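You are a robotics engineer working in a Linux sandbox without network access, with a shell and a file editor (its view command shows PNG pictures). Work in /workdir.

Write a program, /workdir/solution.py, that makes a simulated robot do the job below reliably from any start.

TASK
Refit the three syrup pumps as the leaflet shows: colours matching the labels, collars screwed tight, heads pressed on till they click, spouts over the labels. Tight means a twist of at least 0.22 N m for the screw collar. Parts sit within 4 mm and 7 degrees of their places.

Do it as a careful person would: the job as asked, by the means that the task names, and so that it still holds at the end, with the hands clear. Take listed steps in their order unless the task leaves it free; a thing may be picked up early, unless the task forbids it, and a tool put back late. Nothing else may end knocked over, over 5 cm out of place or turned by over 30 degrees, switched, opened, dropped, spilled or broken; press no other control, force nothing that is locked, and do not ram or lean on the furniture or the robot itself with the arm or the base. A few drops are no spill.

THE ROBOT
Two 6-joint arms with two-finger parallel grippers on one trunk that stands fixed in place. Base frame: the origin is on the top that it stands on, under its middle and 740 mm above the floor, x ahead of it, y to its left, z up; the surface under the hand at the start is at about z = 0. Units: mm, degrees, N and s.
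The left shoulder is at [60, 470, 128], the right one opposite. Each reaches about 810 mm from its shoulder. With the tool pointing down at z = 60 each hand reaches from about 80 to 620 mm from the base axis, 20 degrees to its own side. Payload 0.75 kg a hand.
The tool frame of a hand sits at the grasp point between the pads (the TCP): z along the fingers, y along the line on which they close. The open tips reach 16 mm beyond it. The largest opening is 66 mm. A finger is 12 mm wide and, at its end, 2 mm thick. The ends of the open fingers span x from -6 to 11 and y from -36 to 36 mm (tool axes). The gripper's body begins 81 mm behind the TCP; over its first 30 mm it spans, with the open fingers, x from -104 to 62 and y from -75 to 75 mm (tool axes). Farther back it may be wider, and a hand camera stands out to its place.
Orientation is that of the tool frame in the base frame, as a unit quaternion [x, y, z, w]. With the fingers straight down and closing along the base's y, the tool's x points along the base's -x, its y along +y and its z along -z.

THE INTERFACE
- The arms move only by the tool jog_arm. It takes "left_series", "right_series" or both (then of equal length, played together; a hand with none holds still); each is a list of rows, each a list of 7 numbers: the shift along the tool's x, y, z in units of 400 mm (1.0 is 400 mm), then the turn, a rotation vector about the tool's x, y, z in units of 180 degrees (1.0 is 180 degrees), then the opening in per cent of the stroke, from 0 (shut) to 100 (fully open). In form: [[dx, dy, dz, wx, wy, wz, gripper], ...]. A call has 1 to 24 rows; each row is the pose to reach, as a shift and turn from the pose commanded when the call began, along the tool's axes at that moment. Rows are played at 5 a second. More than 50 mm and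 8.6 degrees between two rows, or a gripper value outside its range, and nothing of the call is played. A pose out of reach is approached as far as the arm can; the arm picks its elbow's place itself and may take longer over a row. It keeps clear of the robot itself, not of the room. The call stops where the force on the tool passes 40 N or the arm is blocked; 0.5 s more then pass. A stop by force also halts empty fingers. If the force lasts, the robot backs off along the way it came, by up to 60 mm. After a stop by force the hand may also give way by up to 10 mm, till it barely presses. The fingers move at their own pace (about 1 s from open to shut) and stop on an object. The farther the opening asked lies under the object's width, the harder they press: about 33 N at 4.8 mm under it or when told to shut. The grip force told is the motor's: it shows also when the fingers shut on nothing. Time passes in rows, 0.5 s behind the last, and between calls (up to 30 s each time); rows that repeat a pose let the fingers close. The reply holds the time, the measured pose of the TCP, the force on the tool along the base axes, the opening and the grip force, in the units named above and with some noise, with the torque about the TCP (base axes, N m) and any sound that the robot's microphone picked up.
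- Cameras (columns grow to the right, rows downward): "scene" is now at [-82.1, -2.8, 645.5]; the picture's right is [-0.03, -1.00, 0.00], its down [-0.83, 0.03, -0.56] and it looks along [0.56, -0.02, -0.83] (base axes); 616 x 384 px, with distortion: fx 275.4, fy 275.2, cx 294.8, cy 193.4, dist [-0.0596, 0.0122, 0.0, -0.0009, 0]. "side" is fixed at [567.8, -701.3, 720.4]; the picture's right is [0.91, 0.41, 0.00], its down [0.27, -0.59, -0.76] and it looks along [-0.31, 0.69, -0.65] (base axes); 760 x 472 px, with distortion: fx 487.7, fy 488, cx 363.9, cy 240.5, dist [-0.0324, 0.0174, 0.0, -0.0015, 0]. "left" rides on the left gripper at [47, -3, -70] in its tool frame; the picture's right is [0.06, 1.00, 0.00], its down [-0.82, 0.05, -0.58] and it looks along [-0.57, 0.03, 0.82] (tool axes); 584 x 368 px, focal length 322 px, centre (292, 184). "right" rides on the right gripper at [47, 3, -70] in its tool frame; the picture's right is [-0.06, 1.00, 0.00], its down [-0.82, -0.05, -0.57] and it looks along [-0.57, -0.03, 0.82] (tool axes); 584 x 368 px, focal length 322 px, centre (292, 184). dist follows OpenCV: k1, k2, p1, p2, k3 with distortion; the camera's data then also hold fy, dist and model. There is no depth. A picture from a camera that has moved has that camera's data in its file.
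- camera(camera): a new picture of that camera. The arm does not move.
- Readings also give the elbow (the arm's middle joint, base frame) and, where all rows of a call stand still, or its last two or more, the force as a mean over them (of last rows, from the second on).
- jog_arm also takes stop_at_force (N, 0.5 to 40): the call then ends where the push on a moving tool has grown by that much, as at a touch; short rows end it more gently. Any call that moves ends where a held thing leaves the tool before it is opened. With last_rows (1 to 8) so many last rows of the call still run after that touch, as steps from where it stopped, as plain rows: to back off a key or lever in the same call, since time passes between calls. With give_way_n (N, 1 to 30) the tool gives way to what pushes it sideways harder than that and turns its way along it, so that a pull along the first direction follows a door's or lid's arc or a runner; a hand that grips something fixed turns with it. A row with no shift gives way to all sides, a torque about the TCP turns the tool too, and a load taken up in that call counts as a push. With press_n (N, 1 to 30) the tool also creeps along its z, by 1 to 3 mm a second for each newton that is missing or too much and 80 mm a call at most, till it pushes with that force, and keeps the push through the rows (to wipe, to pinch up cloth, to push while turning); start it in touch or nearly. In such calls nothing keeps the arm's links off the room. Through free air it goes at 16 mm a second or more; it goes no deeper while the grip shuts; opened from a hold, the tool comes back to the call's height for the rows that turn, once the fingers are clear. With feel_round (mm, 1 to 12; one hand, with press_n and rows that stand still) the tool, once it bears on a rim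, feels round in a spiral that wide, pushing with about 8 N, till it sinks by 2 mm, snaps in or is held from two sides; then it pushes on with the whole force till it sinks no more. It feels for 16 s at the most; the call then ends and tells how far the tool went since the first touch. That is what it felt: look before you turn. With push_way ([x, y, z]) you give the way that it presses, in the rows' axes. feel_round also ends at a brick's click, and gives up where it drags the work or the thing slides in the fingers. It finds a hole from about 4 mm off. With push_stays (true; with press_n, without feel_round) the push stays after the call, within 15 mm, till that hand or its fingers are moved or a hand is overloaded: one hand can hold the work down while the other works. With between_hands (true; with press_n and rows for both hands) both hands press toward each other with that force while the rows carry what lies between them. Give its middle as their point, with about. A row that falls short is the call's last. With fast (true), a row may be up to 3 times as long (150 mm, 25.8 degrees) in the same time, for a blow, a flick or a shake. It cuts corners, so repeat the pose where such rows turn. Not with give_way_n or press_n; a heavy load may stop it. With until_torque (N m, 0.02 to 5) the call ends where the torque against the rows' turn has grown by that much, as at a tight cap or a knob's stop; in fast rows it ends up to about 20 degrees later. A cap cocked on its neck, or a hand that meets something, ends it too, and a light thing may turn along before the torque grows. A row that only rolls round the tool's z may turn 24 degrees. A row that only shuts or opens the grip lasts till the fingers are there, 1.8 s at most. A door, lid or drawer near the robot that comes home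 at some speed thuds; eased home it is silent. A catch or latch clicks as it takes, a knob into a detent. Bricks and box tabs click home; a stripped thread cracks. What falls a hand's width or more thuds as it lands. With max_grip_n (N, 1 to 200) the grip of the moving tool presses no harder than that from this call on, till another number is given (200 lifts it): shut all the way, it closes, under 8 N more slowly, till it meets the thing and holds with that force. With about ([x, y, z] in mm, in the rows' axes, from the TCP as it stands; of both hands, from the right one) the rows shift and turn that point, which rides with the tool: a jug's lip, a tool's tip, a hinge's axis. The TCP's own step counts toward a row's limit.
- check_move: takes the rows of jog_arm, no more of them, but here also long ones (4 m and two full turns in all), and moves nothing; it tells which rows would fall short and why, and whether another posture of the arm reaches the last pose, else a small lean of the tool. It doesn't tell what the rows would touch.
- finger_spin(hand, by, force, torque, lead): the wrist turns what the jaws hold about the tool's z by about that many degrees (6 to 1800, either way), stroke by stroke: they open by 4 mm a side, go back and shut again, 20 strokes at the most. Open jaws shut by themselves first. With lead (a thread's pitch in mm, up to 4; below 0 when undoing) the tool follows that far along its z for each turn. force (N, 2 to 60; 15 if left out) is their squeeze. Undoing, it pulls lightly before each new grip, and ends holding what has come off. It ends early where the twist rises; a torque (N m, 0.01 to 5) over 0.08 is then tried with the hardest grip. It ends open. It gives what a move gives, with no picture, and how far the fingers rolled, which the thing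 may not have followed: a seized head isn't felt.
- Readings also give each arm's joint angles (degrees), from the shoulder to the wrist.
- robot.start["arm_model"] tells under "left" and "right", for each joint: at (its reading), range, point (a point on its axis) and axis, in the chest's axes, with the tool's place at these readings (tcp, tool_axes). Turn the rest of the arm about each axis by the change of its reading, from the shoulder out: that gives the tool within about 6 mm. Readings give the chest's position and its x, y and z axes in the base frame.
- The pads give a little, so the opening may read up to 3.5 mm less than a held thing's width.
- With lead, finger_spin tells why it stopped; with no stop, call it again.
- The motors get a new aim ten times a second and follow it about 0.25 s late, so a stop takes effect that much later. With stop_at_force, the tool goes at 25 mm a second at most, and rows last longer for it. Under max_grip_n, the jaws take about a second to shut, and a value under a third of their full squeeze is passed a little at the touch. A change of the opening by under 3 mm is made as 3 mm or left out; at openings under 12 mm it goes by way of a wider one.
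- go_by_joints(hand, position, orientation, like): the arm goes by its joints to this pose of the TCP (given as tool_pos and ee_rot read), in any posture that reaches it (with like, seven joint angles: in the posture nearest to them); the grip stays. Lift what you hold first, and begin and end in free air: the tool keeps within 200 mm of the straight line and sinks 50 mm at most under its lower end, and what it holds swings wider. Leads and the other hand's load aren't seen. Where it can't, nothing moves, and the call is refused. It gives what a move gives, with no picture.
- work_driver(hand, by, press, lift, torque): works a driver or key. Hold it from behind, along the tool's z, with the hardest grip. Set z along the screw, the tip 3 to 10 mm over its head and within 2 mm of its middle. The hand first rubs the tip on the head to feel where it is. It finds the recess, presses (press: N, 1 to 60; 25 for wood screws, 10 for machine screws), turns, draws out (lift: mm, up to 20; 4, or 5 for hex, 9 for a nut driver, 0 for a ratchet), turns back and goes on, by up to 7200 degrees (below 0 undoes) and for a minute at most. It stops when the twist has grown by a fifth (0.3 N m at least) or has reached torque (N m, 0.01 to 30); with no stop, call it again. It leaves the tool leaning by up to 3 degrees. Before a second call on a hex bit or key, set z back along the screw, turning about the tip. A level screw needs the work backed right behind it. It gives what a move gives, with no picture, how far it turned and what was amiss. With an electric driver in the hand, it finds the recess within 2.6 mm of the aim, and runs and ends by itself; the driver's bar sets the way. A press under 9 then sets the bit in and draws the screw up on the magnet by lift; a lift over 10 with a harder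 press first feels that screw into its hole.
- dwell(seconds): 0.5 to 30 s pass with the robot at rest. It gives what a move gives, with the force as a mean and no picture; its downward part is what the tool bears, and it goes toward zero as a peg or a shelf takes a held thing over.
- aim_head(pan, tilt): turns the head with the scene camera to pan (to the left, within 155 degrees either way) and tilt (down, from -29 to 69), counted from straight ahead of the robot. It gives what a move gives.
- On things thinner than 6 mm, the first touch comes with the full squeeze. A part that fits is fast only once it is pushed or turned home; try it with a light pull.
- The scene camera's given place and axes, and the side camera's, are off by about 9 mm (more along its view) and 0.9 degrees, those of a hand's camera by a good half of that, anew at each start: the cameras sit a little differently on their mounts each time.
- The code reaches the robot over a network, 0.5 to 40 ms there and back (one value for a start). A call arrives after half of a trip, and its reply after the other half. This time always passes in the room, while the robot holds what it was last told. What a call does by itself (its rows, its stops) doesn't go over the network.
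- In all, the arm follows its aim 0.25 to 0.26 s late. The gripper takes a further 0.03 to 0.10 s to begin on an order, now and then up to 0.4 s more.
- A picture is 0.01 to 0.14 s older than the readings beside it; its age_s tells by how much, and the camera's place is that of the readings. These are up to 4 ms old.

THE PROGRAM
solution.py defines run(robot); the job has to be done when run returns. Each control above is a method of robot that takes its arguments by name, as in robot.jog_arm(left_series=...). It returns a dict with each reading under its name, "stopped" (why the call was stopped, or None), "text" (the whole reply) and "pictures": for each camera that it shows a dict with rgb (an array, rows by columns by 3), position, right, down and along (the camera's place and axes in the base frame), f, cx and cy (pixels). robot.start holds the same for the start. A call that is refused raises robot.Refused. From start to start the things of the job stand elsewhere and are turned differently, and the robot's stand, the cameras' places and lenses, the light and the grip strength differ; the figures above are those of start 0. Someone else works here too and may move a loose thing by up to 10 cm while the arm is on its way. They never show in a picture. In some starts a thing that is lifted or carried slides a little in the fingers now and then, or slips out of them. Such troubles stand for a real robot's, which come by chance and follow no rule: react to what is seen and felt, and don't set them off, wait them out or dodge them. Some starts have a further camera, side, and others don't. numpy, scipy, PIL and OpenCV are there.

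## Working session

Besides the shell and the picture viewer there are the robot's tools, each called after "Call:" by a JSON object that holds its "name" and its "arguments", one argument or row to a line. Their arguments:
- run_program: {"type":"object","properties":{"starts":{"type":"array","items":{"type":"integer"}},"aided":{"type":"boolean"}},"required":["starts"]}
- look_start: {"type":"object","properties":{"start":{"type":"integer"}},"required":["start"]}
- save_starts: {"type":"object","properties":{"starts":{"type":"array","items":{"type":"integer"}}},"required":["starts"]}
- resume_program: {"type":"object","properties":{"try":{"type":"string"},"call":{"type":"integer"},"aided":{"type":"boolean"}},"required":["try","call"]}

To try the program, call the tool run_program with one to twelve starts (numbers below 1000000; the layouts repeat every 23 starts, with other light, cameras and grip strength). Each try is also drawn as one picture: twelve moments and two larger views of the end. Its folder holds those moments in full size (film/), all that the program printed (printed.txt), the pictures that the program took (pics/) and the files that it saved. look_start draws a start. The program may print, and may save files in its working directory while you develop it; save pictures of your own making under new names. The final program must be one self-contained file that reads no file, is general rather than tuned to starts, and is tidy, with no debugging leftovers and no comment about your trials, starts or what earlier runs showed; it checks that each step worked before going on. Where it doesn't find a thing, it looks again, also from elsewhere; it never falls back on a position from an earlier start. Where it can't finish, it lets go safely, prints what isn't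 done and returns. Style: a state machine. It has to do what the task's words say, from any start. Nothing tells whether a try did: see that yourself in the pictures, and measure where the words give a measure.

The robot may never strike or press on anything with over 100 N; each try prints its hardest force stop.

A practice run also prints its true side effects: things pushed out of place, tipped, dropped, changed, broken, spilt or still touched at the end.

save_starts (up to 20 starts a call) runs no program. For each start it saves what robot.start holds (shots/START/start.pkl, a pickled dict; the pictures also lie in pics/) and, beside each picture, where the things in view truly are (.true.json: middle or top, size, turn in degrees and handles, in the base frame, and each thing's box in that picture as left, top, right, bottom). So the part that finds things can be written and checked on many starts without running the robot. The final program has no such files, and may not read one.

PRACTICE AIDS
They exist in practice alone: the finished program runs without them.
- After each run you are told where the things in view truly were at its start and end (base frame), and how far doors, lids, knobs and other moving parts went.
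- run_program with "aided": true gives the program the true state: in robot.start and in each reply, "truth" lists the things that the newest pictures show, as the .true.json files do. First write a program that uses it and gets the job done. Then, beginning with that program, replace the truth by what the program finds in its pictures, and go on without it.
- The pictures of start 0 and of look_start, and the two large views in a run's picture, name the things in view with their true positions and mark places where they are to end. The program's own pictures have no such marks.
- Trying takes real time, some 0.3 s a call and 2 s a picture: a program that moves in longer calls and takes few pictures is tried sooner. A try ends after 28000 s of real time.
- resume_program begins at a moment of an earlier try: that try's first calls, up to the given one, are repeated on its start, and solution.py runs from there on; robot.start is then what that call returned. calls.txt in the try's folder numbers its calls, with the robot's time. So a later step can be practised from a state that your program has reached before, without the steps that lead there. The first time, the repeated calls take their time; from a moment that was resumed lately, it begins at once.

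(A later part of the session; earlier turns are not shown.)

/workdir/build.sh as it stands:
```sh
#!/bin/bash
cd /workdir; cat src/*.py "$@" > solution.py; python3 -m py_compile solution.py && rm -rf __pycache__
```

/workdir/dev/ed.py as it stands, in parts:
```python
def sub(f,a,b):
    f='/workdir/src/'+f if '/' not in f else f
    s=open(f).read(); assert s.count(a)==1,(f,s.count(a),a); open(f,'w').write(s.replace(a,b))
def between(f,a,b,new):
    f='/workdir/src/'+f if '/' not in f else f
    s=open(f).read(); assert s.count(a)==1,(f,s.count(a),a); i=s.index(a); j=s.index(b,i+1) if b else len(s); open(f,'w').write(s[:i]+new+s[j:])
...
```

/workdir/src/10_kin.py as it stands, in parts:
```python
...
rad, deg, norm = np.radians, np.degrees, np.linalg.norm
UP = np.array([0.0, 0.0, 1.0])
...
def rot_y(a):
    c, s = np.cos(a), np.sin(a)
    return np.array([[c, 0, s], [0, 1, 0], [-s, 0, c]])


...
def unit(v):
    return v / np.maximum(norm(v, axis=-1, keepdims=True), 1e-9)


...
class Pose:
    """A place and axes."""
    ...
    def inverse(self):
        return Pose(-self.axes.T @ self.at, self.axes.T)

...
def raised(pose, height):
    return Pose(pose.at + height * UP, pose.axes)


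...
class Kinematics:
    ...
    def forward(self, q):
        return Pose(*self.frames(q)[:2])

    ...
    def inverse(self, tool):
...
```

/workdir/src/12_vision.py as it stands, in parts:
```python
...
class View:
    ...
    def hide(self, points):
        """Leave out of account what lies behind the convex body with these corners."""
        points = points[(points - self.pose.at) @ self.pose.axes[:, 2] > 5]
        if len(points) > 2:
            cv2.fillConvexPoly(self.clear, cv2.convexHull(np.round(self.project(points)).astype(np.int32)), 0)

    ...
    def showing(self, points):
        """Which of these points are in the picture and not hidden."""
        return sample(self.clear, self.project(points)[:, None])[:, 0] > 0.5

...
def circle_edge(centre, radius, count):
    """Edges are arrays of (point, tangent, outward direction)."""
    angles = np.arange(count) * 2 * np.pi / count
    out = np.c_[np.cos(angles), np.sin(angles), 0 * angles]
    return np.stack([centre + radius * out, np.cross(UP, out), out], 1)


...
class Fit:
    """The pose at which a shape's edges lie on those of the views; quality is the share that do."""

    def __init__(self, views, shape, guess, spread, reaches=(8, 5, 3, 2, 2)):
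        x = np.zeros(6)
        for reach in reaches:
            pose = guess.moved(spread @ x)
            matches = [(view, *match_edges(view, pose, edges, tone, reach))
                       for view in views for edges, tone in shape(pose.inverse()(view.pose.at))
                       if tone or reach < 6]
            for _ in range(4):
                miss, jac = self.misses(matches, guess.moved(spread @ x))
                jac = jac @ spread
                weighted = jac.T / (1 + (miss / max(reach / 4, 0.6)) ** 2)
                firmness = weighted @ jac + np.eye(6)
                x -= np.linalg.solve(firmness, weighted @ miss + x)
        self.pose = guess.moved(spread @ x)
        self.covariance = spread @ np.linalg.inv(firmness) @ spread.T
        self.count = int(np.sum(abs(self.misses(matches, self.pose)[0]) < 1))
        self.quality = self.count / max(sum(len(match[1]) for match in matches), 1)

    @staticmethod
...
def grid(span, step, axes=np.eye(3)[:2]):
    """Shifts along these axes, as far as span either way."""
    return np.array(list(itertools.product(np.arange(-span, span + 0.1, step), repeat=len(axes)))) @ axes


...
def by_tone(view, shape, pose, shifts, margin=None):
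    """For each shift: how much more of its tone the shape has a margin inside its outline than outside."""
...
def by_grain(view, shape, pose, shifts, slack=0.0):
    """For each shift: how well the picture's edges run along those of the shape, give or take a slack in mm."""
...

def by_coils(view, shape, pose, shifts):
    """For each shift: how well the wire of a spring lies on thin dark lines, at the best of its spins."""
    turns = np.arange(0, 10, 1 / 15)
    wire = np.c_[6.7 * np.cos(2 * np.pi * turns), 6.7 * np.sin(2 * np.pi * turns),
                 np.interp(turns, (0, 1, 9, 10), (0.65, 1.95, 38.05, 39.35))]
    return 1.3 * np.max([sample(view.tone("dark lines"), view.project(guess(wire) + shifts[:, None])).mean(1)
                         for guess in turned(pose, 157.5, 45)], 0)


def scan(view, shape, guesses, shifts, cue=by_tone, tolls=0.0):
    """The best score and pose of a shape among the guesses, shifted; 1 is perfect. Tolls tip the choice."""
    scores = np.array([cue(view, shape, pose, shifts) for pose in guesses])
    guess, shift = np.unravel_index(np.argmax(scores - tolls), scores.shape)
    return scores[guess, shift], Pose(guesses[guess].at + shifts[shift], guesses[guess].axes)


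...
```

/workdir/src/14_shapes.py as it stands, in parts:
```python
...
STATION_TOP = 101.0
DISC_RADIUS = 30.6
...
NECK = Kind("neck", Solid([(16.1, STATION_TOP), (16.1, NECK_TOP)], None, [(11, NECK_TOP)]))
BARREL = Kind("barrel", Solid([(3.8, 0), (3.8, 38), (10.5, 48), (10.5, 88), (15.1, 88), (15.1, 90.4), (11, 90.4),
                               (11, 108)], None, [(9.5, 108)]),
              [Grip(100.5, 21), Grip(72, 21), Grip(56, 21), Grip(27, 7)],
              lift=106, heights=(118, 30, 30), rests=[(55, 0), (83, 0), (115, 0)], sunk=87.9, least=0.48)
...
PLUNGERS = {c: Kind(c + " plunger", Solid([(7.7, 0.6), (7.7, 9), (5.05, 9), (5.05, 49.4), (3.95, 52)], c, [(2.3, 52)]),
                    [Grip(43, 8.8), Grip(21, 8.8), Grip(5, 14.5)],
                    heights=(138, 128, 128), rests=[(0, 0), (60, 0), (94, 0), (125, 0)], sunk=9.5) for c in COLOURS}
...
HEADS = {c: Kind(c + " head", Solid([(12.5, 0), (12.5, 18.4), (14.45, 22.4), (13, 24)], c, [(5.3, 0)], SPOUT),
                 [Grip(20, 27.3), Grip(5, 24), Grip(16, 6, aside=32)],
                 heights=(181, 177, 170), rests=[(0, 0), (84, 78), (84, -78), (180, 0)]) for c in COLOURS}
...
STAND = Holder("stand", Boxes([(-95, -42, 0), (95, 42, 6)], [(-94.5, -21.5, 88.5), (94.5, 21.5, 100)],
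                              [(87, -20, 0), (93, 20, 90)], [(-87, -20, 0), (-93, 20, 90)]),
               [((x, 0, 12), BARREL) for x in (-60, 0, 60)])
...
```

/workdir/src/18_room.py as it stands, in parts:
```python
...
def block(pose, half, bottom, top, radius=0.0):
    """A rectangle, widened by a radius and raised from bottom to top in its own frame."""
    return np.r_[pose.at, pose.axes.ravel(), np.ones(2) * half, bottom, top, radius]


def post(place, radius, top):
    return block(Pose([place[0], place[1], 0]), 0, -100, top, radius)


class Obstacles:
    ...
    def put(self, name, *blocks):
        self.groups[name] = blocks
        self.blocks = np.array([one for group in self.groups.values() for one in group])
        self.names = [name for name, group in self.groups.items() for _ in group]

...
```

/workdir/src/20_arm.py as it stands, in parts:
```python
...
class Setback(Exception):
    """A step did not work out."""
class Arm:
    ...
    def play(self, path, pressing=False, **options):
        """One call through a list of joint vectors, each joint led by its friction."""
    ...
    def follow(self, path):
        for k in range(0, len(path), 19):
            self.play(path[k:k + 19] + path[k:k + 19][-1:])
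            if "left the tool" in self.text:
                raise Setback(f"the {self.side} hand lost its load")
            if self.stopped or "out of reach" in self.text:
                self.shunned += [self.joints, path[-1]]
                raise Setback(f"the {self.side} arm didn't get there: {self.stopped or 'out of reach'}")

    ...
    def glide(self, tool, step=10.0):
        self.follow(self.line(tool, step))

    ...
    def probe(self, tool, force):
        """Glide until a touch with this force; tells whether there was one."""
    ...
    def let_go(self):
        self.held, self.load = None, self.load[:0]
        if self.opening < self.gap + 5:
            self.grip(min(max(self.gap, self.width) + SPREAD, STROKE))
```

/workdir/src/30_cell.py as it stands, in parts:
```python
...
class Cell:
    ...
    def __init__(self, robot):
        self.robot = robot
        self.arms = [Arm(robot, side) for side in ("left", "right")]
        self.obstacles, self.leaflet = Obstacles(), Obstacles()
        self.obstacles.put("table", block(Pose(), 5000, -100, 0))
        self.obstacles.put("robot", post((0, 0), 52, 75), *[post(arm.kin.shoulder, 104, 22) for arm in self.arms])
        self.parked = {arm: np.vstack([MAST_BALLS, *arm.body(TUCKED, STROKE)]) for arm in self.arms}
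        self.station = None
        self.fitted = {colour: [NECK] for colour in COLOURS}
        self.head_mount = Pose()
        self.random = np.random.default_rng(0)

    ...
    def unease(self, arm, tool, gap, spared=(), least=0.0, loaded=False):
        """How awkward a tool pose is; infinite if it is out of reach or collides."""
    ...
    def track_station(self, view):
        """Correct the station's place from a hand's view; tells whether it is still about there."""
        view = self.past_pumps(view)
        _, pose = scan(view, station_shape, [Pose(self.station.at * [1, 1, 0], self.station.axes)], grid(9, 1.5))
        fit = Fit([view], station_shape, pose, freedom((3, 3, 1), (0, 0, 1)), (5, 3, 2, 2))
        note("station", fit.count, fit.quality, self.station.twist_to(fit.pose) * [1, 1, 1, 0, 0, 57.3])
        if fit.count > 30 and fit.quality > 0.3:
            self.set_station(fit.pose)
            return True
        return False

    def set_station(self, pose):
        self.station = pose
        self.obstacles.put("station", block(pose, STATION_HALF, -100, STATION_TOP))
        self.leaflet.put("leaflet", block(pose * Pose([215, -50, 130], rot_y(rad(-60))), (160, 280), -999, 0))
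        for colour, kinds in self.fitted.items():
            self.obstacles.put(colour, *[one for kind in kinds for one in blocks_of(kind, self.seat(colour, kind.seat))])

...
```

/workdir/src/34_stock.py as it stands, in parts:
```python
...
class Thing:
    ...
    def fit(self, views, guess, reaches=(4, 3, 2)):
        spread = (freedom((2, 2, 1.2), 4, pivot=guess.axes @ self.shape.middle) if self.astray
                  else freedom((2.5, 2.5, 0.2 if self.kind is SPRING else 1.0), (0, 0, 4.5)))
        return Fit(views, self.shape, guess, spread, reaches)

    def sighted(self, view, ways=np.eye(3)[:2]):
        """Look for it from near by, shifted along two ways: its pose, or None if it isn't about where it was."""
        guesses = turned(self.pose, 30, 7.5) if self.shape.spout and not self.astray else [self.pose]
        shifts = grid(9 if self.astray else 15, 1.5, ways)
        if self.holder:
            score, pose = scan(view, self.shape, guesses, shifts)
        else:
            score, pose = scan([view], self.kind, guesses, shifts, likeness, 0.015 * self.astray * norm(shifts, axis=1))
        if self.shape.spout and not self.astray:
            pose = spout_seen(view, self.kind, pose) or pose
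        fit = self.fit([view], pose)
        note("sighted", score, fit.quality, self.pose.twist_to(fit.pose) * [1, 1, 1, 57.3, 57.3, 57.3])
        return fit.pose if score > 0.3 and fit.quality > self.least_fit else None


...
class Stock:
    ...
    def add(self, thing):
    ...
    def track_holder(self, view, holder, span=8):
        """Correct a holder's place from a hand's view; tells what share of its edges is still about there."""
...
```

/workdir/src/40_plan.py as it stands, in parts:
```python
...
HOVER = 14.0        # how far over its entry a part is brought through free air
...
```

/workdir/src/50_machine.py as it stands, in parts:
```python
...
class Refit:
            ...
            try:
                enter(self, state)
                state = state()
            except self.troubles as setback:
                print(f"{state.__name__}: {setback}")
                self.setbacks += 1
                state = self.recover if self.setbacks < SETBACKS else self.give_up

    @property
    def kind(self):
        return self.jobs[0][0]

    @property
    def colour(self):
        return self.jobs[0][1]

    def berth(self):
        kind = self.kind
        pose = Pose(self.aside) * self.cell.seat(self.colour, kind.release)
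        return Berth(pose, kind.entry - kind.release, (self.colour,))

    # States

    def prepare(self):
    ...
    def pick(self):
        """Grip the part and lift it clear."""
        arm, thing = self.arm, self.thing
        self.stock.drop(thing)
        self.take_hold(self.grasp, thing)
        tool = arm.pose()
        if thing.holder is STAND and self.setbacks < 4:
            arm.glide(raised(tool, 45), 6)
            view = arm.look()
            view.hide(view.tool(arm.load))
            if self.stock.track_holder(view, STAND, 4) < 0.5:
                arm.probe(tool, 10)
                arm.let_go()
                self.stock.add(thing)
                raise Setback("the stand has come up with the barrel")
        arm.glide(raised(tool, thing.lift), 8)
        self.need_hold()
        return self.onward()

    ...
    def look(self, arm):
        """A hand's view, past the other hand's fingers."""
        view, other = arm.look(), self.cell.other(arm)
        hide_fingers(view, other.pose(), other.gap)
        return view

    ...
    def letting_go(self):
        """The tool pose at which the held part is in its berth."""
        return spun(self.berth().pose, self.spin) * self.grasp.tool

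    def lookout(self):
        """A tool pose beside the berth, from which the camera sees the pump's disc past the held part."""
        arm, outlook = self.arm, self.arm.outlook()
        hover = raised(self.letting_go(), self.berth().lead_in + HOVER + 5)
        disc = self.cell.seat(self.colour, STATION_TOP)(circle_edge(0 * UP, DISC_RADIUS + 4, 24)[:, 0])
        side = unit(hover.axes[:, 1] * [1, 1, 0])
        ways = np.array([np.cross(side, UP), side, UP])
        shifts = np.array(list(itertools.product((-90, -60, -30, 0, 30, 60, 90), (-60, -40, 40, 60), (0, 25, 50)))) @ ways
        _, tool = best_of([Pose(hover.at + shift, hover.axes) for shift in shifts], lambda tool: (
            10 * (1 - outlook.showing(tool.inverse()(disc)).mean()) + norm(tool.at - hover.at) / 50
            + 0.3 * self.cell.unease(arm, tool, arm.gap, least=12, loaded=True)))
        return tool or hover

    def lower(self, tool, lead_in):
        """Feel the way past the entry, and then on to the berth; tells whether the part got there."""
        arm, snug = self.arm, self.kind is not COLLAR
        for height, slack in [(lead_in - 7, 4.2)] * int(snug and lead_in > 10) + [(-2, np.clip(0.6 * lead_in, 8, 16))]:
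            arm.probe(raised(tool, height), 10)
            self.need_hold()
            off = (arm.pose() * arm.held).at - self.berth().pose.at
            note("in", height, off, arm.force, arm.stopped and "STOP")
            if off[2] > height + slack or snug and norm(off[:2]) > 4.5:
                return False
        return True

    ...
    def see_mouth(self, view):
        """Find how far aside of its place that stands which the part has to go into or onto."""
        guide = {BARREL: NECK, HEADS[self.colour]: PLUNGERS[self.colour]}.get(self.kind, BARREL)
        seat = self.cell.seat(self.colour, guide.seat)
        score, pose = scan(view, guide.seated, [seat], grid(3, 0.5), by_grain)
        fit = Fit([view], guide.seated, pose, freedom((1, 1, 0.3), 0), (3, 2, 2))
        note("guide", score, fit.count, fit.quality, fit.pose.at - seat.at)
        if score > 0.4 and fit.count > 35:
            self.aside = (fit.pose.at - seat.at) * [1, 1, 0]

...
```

```bash
cd /workdir; cp -r src old/src_024; cd dev; cat ed.py; cat > e31.py <<'EOF'
from ed import *

# 1 lookout
between(M, '    def lookout(self):', '    def lower(self, tool, lead_in):', '''    def lookout(self):
        """A tool pose beside the berth, from which the camera sees the pump's disc and top past the held part."""
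        def cost(choice):
            shift, tilt = choice
            tool = Pose(hover.at + shift, hover.axes @ rot_y(rad(tilt)))
            hidden = sum(1 - outlook.showing(tool.inverse()(rim)).mean() for rim in rims)
            return (10 * hidden + norm(shift) / 50 + tilt / 15
                    + 0.3 * self.cell.unease(arm, tool, arm.gap, least=12, loaded=True)), tool

        arm, outlook, guide = self.arm, self.arm.outlook(), self.guide
        hover = raised(self.letting_go(), self.berth().lead_in + HOVER + 5)
        rims = [self.cell.seat(self.colour, height)(circle_edge(0 * UP, radius + 4, 24)[:, 0]) for height, radius in (
            (STATION_TOP, DISC_RADIUS), (guide.seat + guide.shape.height, guide.shape.radii[-1]))]
        side = unit(hover.axes[:, 1] * [1, 1, 0])
        ways = np.array([np.cross(side, UP), side, UP])
        shifts = np.array(list(itertools.product(range(-90, 91, 30), (-60, -40, 40, 60), (0, 25, 50)))) @ ways
        return min([(np.inf, hover), *map(cost, itertools.product(shifts, (0, 15, 30)))], key=first)[1]

''')
sub(M, '''    def berth(self):
        kind = self.kind
''', '''    @property
    def guide(self):
        """What the job's part goes into or onto."""
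        return {BARREL: NECK, HEADS[self.colour]: PLUNGERS[self.colour]}.get(self.kind, BARREL)

    def berth(self):
        kind = self.kind
''')
# 3 see_mouth
sub(M, '''        """Find how far aside of its place that stands which the part has to go into or onto."""
        guide = {BARREL: NECK, HEADS[self.colour]: PLUNGERS[self.colour]}.get(self.kind, BARREL)
        seat = self.cell.seat(self.colour, guide.seat)
        score, pose = scan(view, guide.seated, [seat], grid(3, 0.5), by_grain)
''', '''        """Find how far aside of its place the guide stands."""
        guide, shifts = self.guide, grid(3, 0.5)
        seat = self.cell.seat(self.colour, guide.seat)
        score, pose = scan(view, guide.seated, [seat], shifts, by_grain, 0.015 * norm(shifts, axis=1) ** 2)
''')
# 2 track_station
sub(V, '''    """The pose at which a shape's edges lie on those of the views; quality is the share that do."""''',
 '''    """The pose at which a shape's edges lie on those of the views; quality is the share that do, of those shown."""''')
sub(V, '''        self.quality = self.count / max(sum(len(match[1]) for match in matches), 1)
''', '''        self.shown = sum(len(match[1]) for match in matches)
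        self.quality = self.count / max(self.shown, 1)
''')
sub(L, '''        """Correct the station's place from a hand's view; tells whether it is still about there."""''',
 '''        """Correct the station's place from a hand's view; tells whether it may still be about there."""''')
sub(L, '''            self.set_station(fit.pose)
            return True
        return False
''', '''            self.set_station(fit.pose)
        return fit.quality > 0.3 or fit.shown < 45
''')
# 4 pick from the stand
sub(M, '''            arm.glide(raised(tool, 45), 6)
            view = arm.look()
            view.hide(view.tool(arm.load))
            if self.stock.track_holder(view, STAND, 4) < 0.5:
                arm.probe(tool, 10)
                arm.let_go()
                self.stock.add(thing)
                raise Setback("the stand has come up with the barrel")
''', '''            gripped, tool = tool, Pose(tool.at + (thing.pose.at - self.stock.holders[STAND].at) * [1, 1, 0] / 20, tool.axes)
            for height in (6, 45):
                arm.glide(raised(tool, height), 6)
            view = arm.look()
            view.hide(view.tool(arm.load))
            if self.stock.track_holder(view, STAND, 6) < 0.5:
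                arm.probe(gripped, 10)
                arm.let_go()
                self.stock.add(thing)
                raise Setback("the stand has come up with the barrel")
''')
# 5 follow
sub(A, '''            self.play(path[k:k + 19] + path[k:k + 19][-1:])
            if "left the tool" in self.text:
                raise Setback(f"the {self.side} hand lost its load")
            if self.stopped or "out of reach" in self.text:
''', '''            stretch = path[k:k + 19]
            self.play(stretch + stretch[-1:])
            if "left the tool" in self.text:
                raise Setback(f"the {self.side} hand lost its load")
            short = norm(self.kin.forward(stretch[-1]).at - self.kin.forward(self.joints).at)
            if self.stopped or "out of reach" in self.text and short > 6:
''')
sub(L, '''        self.obstacles.put("robot", post((0, 0), 52, 75), *[post(arm.kin.shoulder, 104, 22) for arm in self.arms])
''', '''        self.obstacles.put("robot", post((0, 0), 52, 75), *[post(arm.kin.shoulder, 104, 22) for arm in self.arms], *[
            block(Pose(arm.kin.shoulder * [1, 1, 0] - [140, 0, 0]), (70, 50), -100, 90, 20) for arm in self.arms])
''')
# 6 barrel in the stand
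sub(T, '''        return Fit(views, self.shape, guess, spread, reaches)
''', '''        return Fit(views, self.kind.seated if self.holder else self.shape, guess, spread, reaches)
''')
sub(T, '''            score, pose = scan(view, self.shape, guesses, shifts)
''', '''            score, pose = scan(view, self.shape, guesses, shifts, by_tone_and_grain if self.kind is BARREL else by_tone)
''')
sub(V, '''def by_coils(''', '''def by_tone_and_grain(view, shape, pose, shifts):
    return (by_tone(view, shape, pose, shifts) + by_grain(view, shape, pose, shifts, 1.0)) / 2


def by_coils(''')
EOF
python3 e31.py && cd .. && ./build.sh dev/logger.py && python3 dev/undef.py; ls dev/resume.txt; cat dev/logger.py
```

```text
def sub(f,a,b):
    f='/workdir/src/'+f if '/' not in f else f
    s=open(f).read(); assert s.count(a)==1,(f,s.count(a),a); open(f,'w').write(s.replace(a,b))
def between(f,a,b,new):
    f='/workdir/src/'+f if '/' not in f else f
    s=open(f).read(); assert s.count(a)==1,(f,s.count(a),a); i=s.index(a); j=s.index(b,i+1) if b else len(s); open(f,'w').write(s[:i]+new+s[j:])
K,V,S,C,R,A,L,T,P,M='10_kin.py 12_vision.py 14_shapes.py 16_calib.py 18_room.py 20_arm.py 30_cell.py 34_stock.py 40_plan.py 50_machine.py'.split()
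unused local pose __init__
unused local wire by_coils
unused local at resting
unused local bend press
unused local tucked travel
unused local shape likeness
unused local pivot in_hand
unused local arm placings
unused local crowding plan_meeting
unused local poses plan_meeting
unused local axes poses
unused local top press_top
unused local ROBOT run
unused globals {'run', 'held_log'}
attrs never read {'persistent_id', 'persistent_load'}
self attrs never set set()


import pickle, time, os, traceback
np.set_printoptions(precision=1,suppress=True,linewidth=200)
class Logged:
    """dev only: logs the calls; pickles as nothing"""
    def __init__(s,r):
        s.r=r; s.start=r.start; s.Refused=r.Refused; s.log=[]; s.t0=time.time(); s.n=0; s.views=[]; s.tag=''; s.job=''; s.out=open('notes.txt','w'); s.last={}; s.truth=[]
    def __getattr__(s,n):
        if n.startswith('__'): raise AttributeError(n)
        def f(**kw):
            rep=getattr(s.r,n)(**kw); s.n+=1; s.last=rep if n!='camera' else s.last; s.truth=rep.get('truth') or s.truth
            s.log.append((s.n,n,kw,{k:v for k,v in rep.items() if k!='pictures'}))
            for l in rep.get('text','').split('\n'):
                if l.startswith(('heard','stopped')) and 'as much as was asked' not in l or 'reach' in l: note('>>',l[:150])
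            return rep
        return f
    def save(s):
        pickle.dump(s.log,open('log.pkl','wb')); pickle.dump(s.views,open('views.pkl','wb')); print('calls',s.n,'real %.0f'%(time.time()-s.t0),'cpu %.0f'%time.process_time()); s.out.close()
def note(*a):
    print(ROBOT.n,*['%.2f'%x if isinstance(x,(float,np.floating)) else x for x in a],file=ROBOT.out,flush=True)
def _pp(p): return p and (p.at.copy(),p.axes.copy())
_look=Arm.look
def _logged_look(self):
    v=_look(self); m=ROBOT.machine
    ROBOT.views.append(dict(n=ROBOT.n,side=self.side,jpg=cv2.imencode('.png',v.rgb)[1] if 0 else None,pose=_pp(v.pose),tool=_pp(v.tool),gap=self.gap,tag=ROBOT.tag,job=ROBOT.job,
        held=_pp(self.held),station=_pp(m.cell.station),focal=v.focal,centre=v.centre,thing=_pp(m.thing and m.thing.pose),pic=sum(e[1]=='camera' for e in ROBOT.log))); return v
Arm.look=_logged_look
def held_log(m,v): pass
class _P(pickle.Pickler):
    def persistent_id(s,o):
        if isinstance(o,Logged): return 'ROBOT'
        if isinstance(o,type) and globals().get(o.__name__) is o and o.__module__==Arm.__module__: return 'G:'+o.__name__
        if isinstance(o,View): return 'NONE'
        if isinstance(o,(Kind,Holder,Solid)):
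            for k,v in NAMED.items():
                if v is o: return 'N:'+k
NAMED={}
for _k in(NECK,BARREL,SPRING,COLLAR,*PLUNGERS.values(),*HEADS.values()):
    NAMED[_k.name]=_k
    for _a in('shape','stored','seated'): NAMED[_k.name+'.'+_a]=getattr(_k,_a)
NAMED.update(stand=STAND,board=BOARD)
class _U(pickle.Unpickler):
    def persistent_load(s,p): return ROBOT if p=='ROBOT' else None if p=='NONE' else NAMED[p[2:]] if p[0]=='N' else globals()[p[2:]]
def enter(m,state):
    ROBOT.tag=state.__name__; ROBOT.job=m.jobs and (m.kind.name,m.colour); note('==',ROBOT.tag,*(ROBOT.job if ROBOT.tag=='choose' else ()))
    if ROBOT.tag=='approach' and m.thing.astray:
        c=m.thing.middle(); T=[t for t in ROBOT.truth if m.kind.name.split()[-1] in t['name']]
        t=min(T,key=lambda t:norm(np.array(t['centre'])-c),default=None); note('stray',c,deg(np.arccos(m.thing.pose.axes[2,2])),'truth',t and (t['centre'],t['tilt']))
    if ROBOT.tag in('choose','recover','screw','check') and ROBOT.n:
        m.resume=ROBOT.tag
        with open(f'state{ROBOT.n}.pkl','wb') as f: _P(f).dump(m)
_print=print
def print(*a,**k):
    if 'file' not in k and not ROBOT.out.closed: note('!!',*a)
    _print(*a,**k)
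_run=Refit.run
def _run2(m,state):  # dev only: show unexpected exceptions
    m.troubles=(Setback,ROBOT.Refused); _run(m,state)
Refit.run=_run2
def run(robot):
    global ROBOT
    ROBOT=robot=Logged(robot)
    try:
        if os.path.exists('/workdir/dev/resume.txt') and robot.start['time']>0:
            run_,n=open('/workdir/dev/resume.txt').read().split(); m=_U(open(f'/workdir/runs/{run_}/state{n}.pkl','rb')).load(); robot.n=int(n)
            st=pickle.load(open('/workdir/shots/0/start.pkl','rb'))
            for a in m.cell.arms: a.lens=View(st['pictures'][a.side])
            robot.machine=m; m.run(getattr(m,m.resume))
        else: m=robot.machine=Refit(robot); m.run(m.prepare)
    except Exception: traceback.print_exc()
    finally: robot.save()ls: cannot access 'dev/resume.txt': No such file or directory
```

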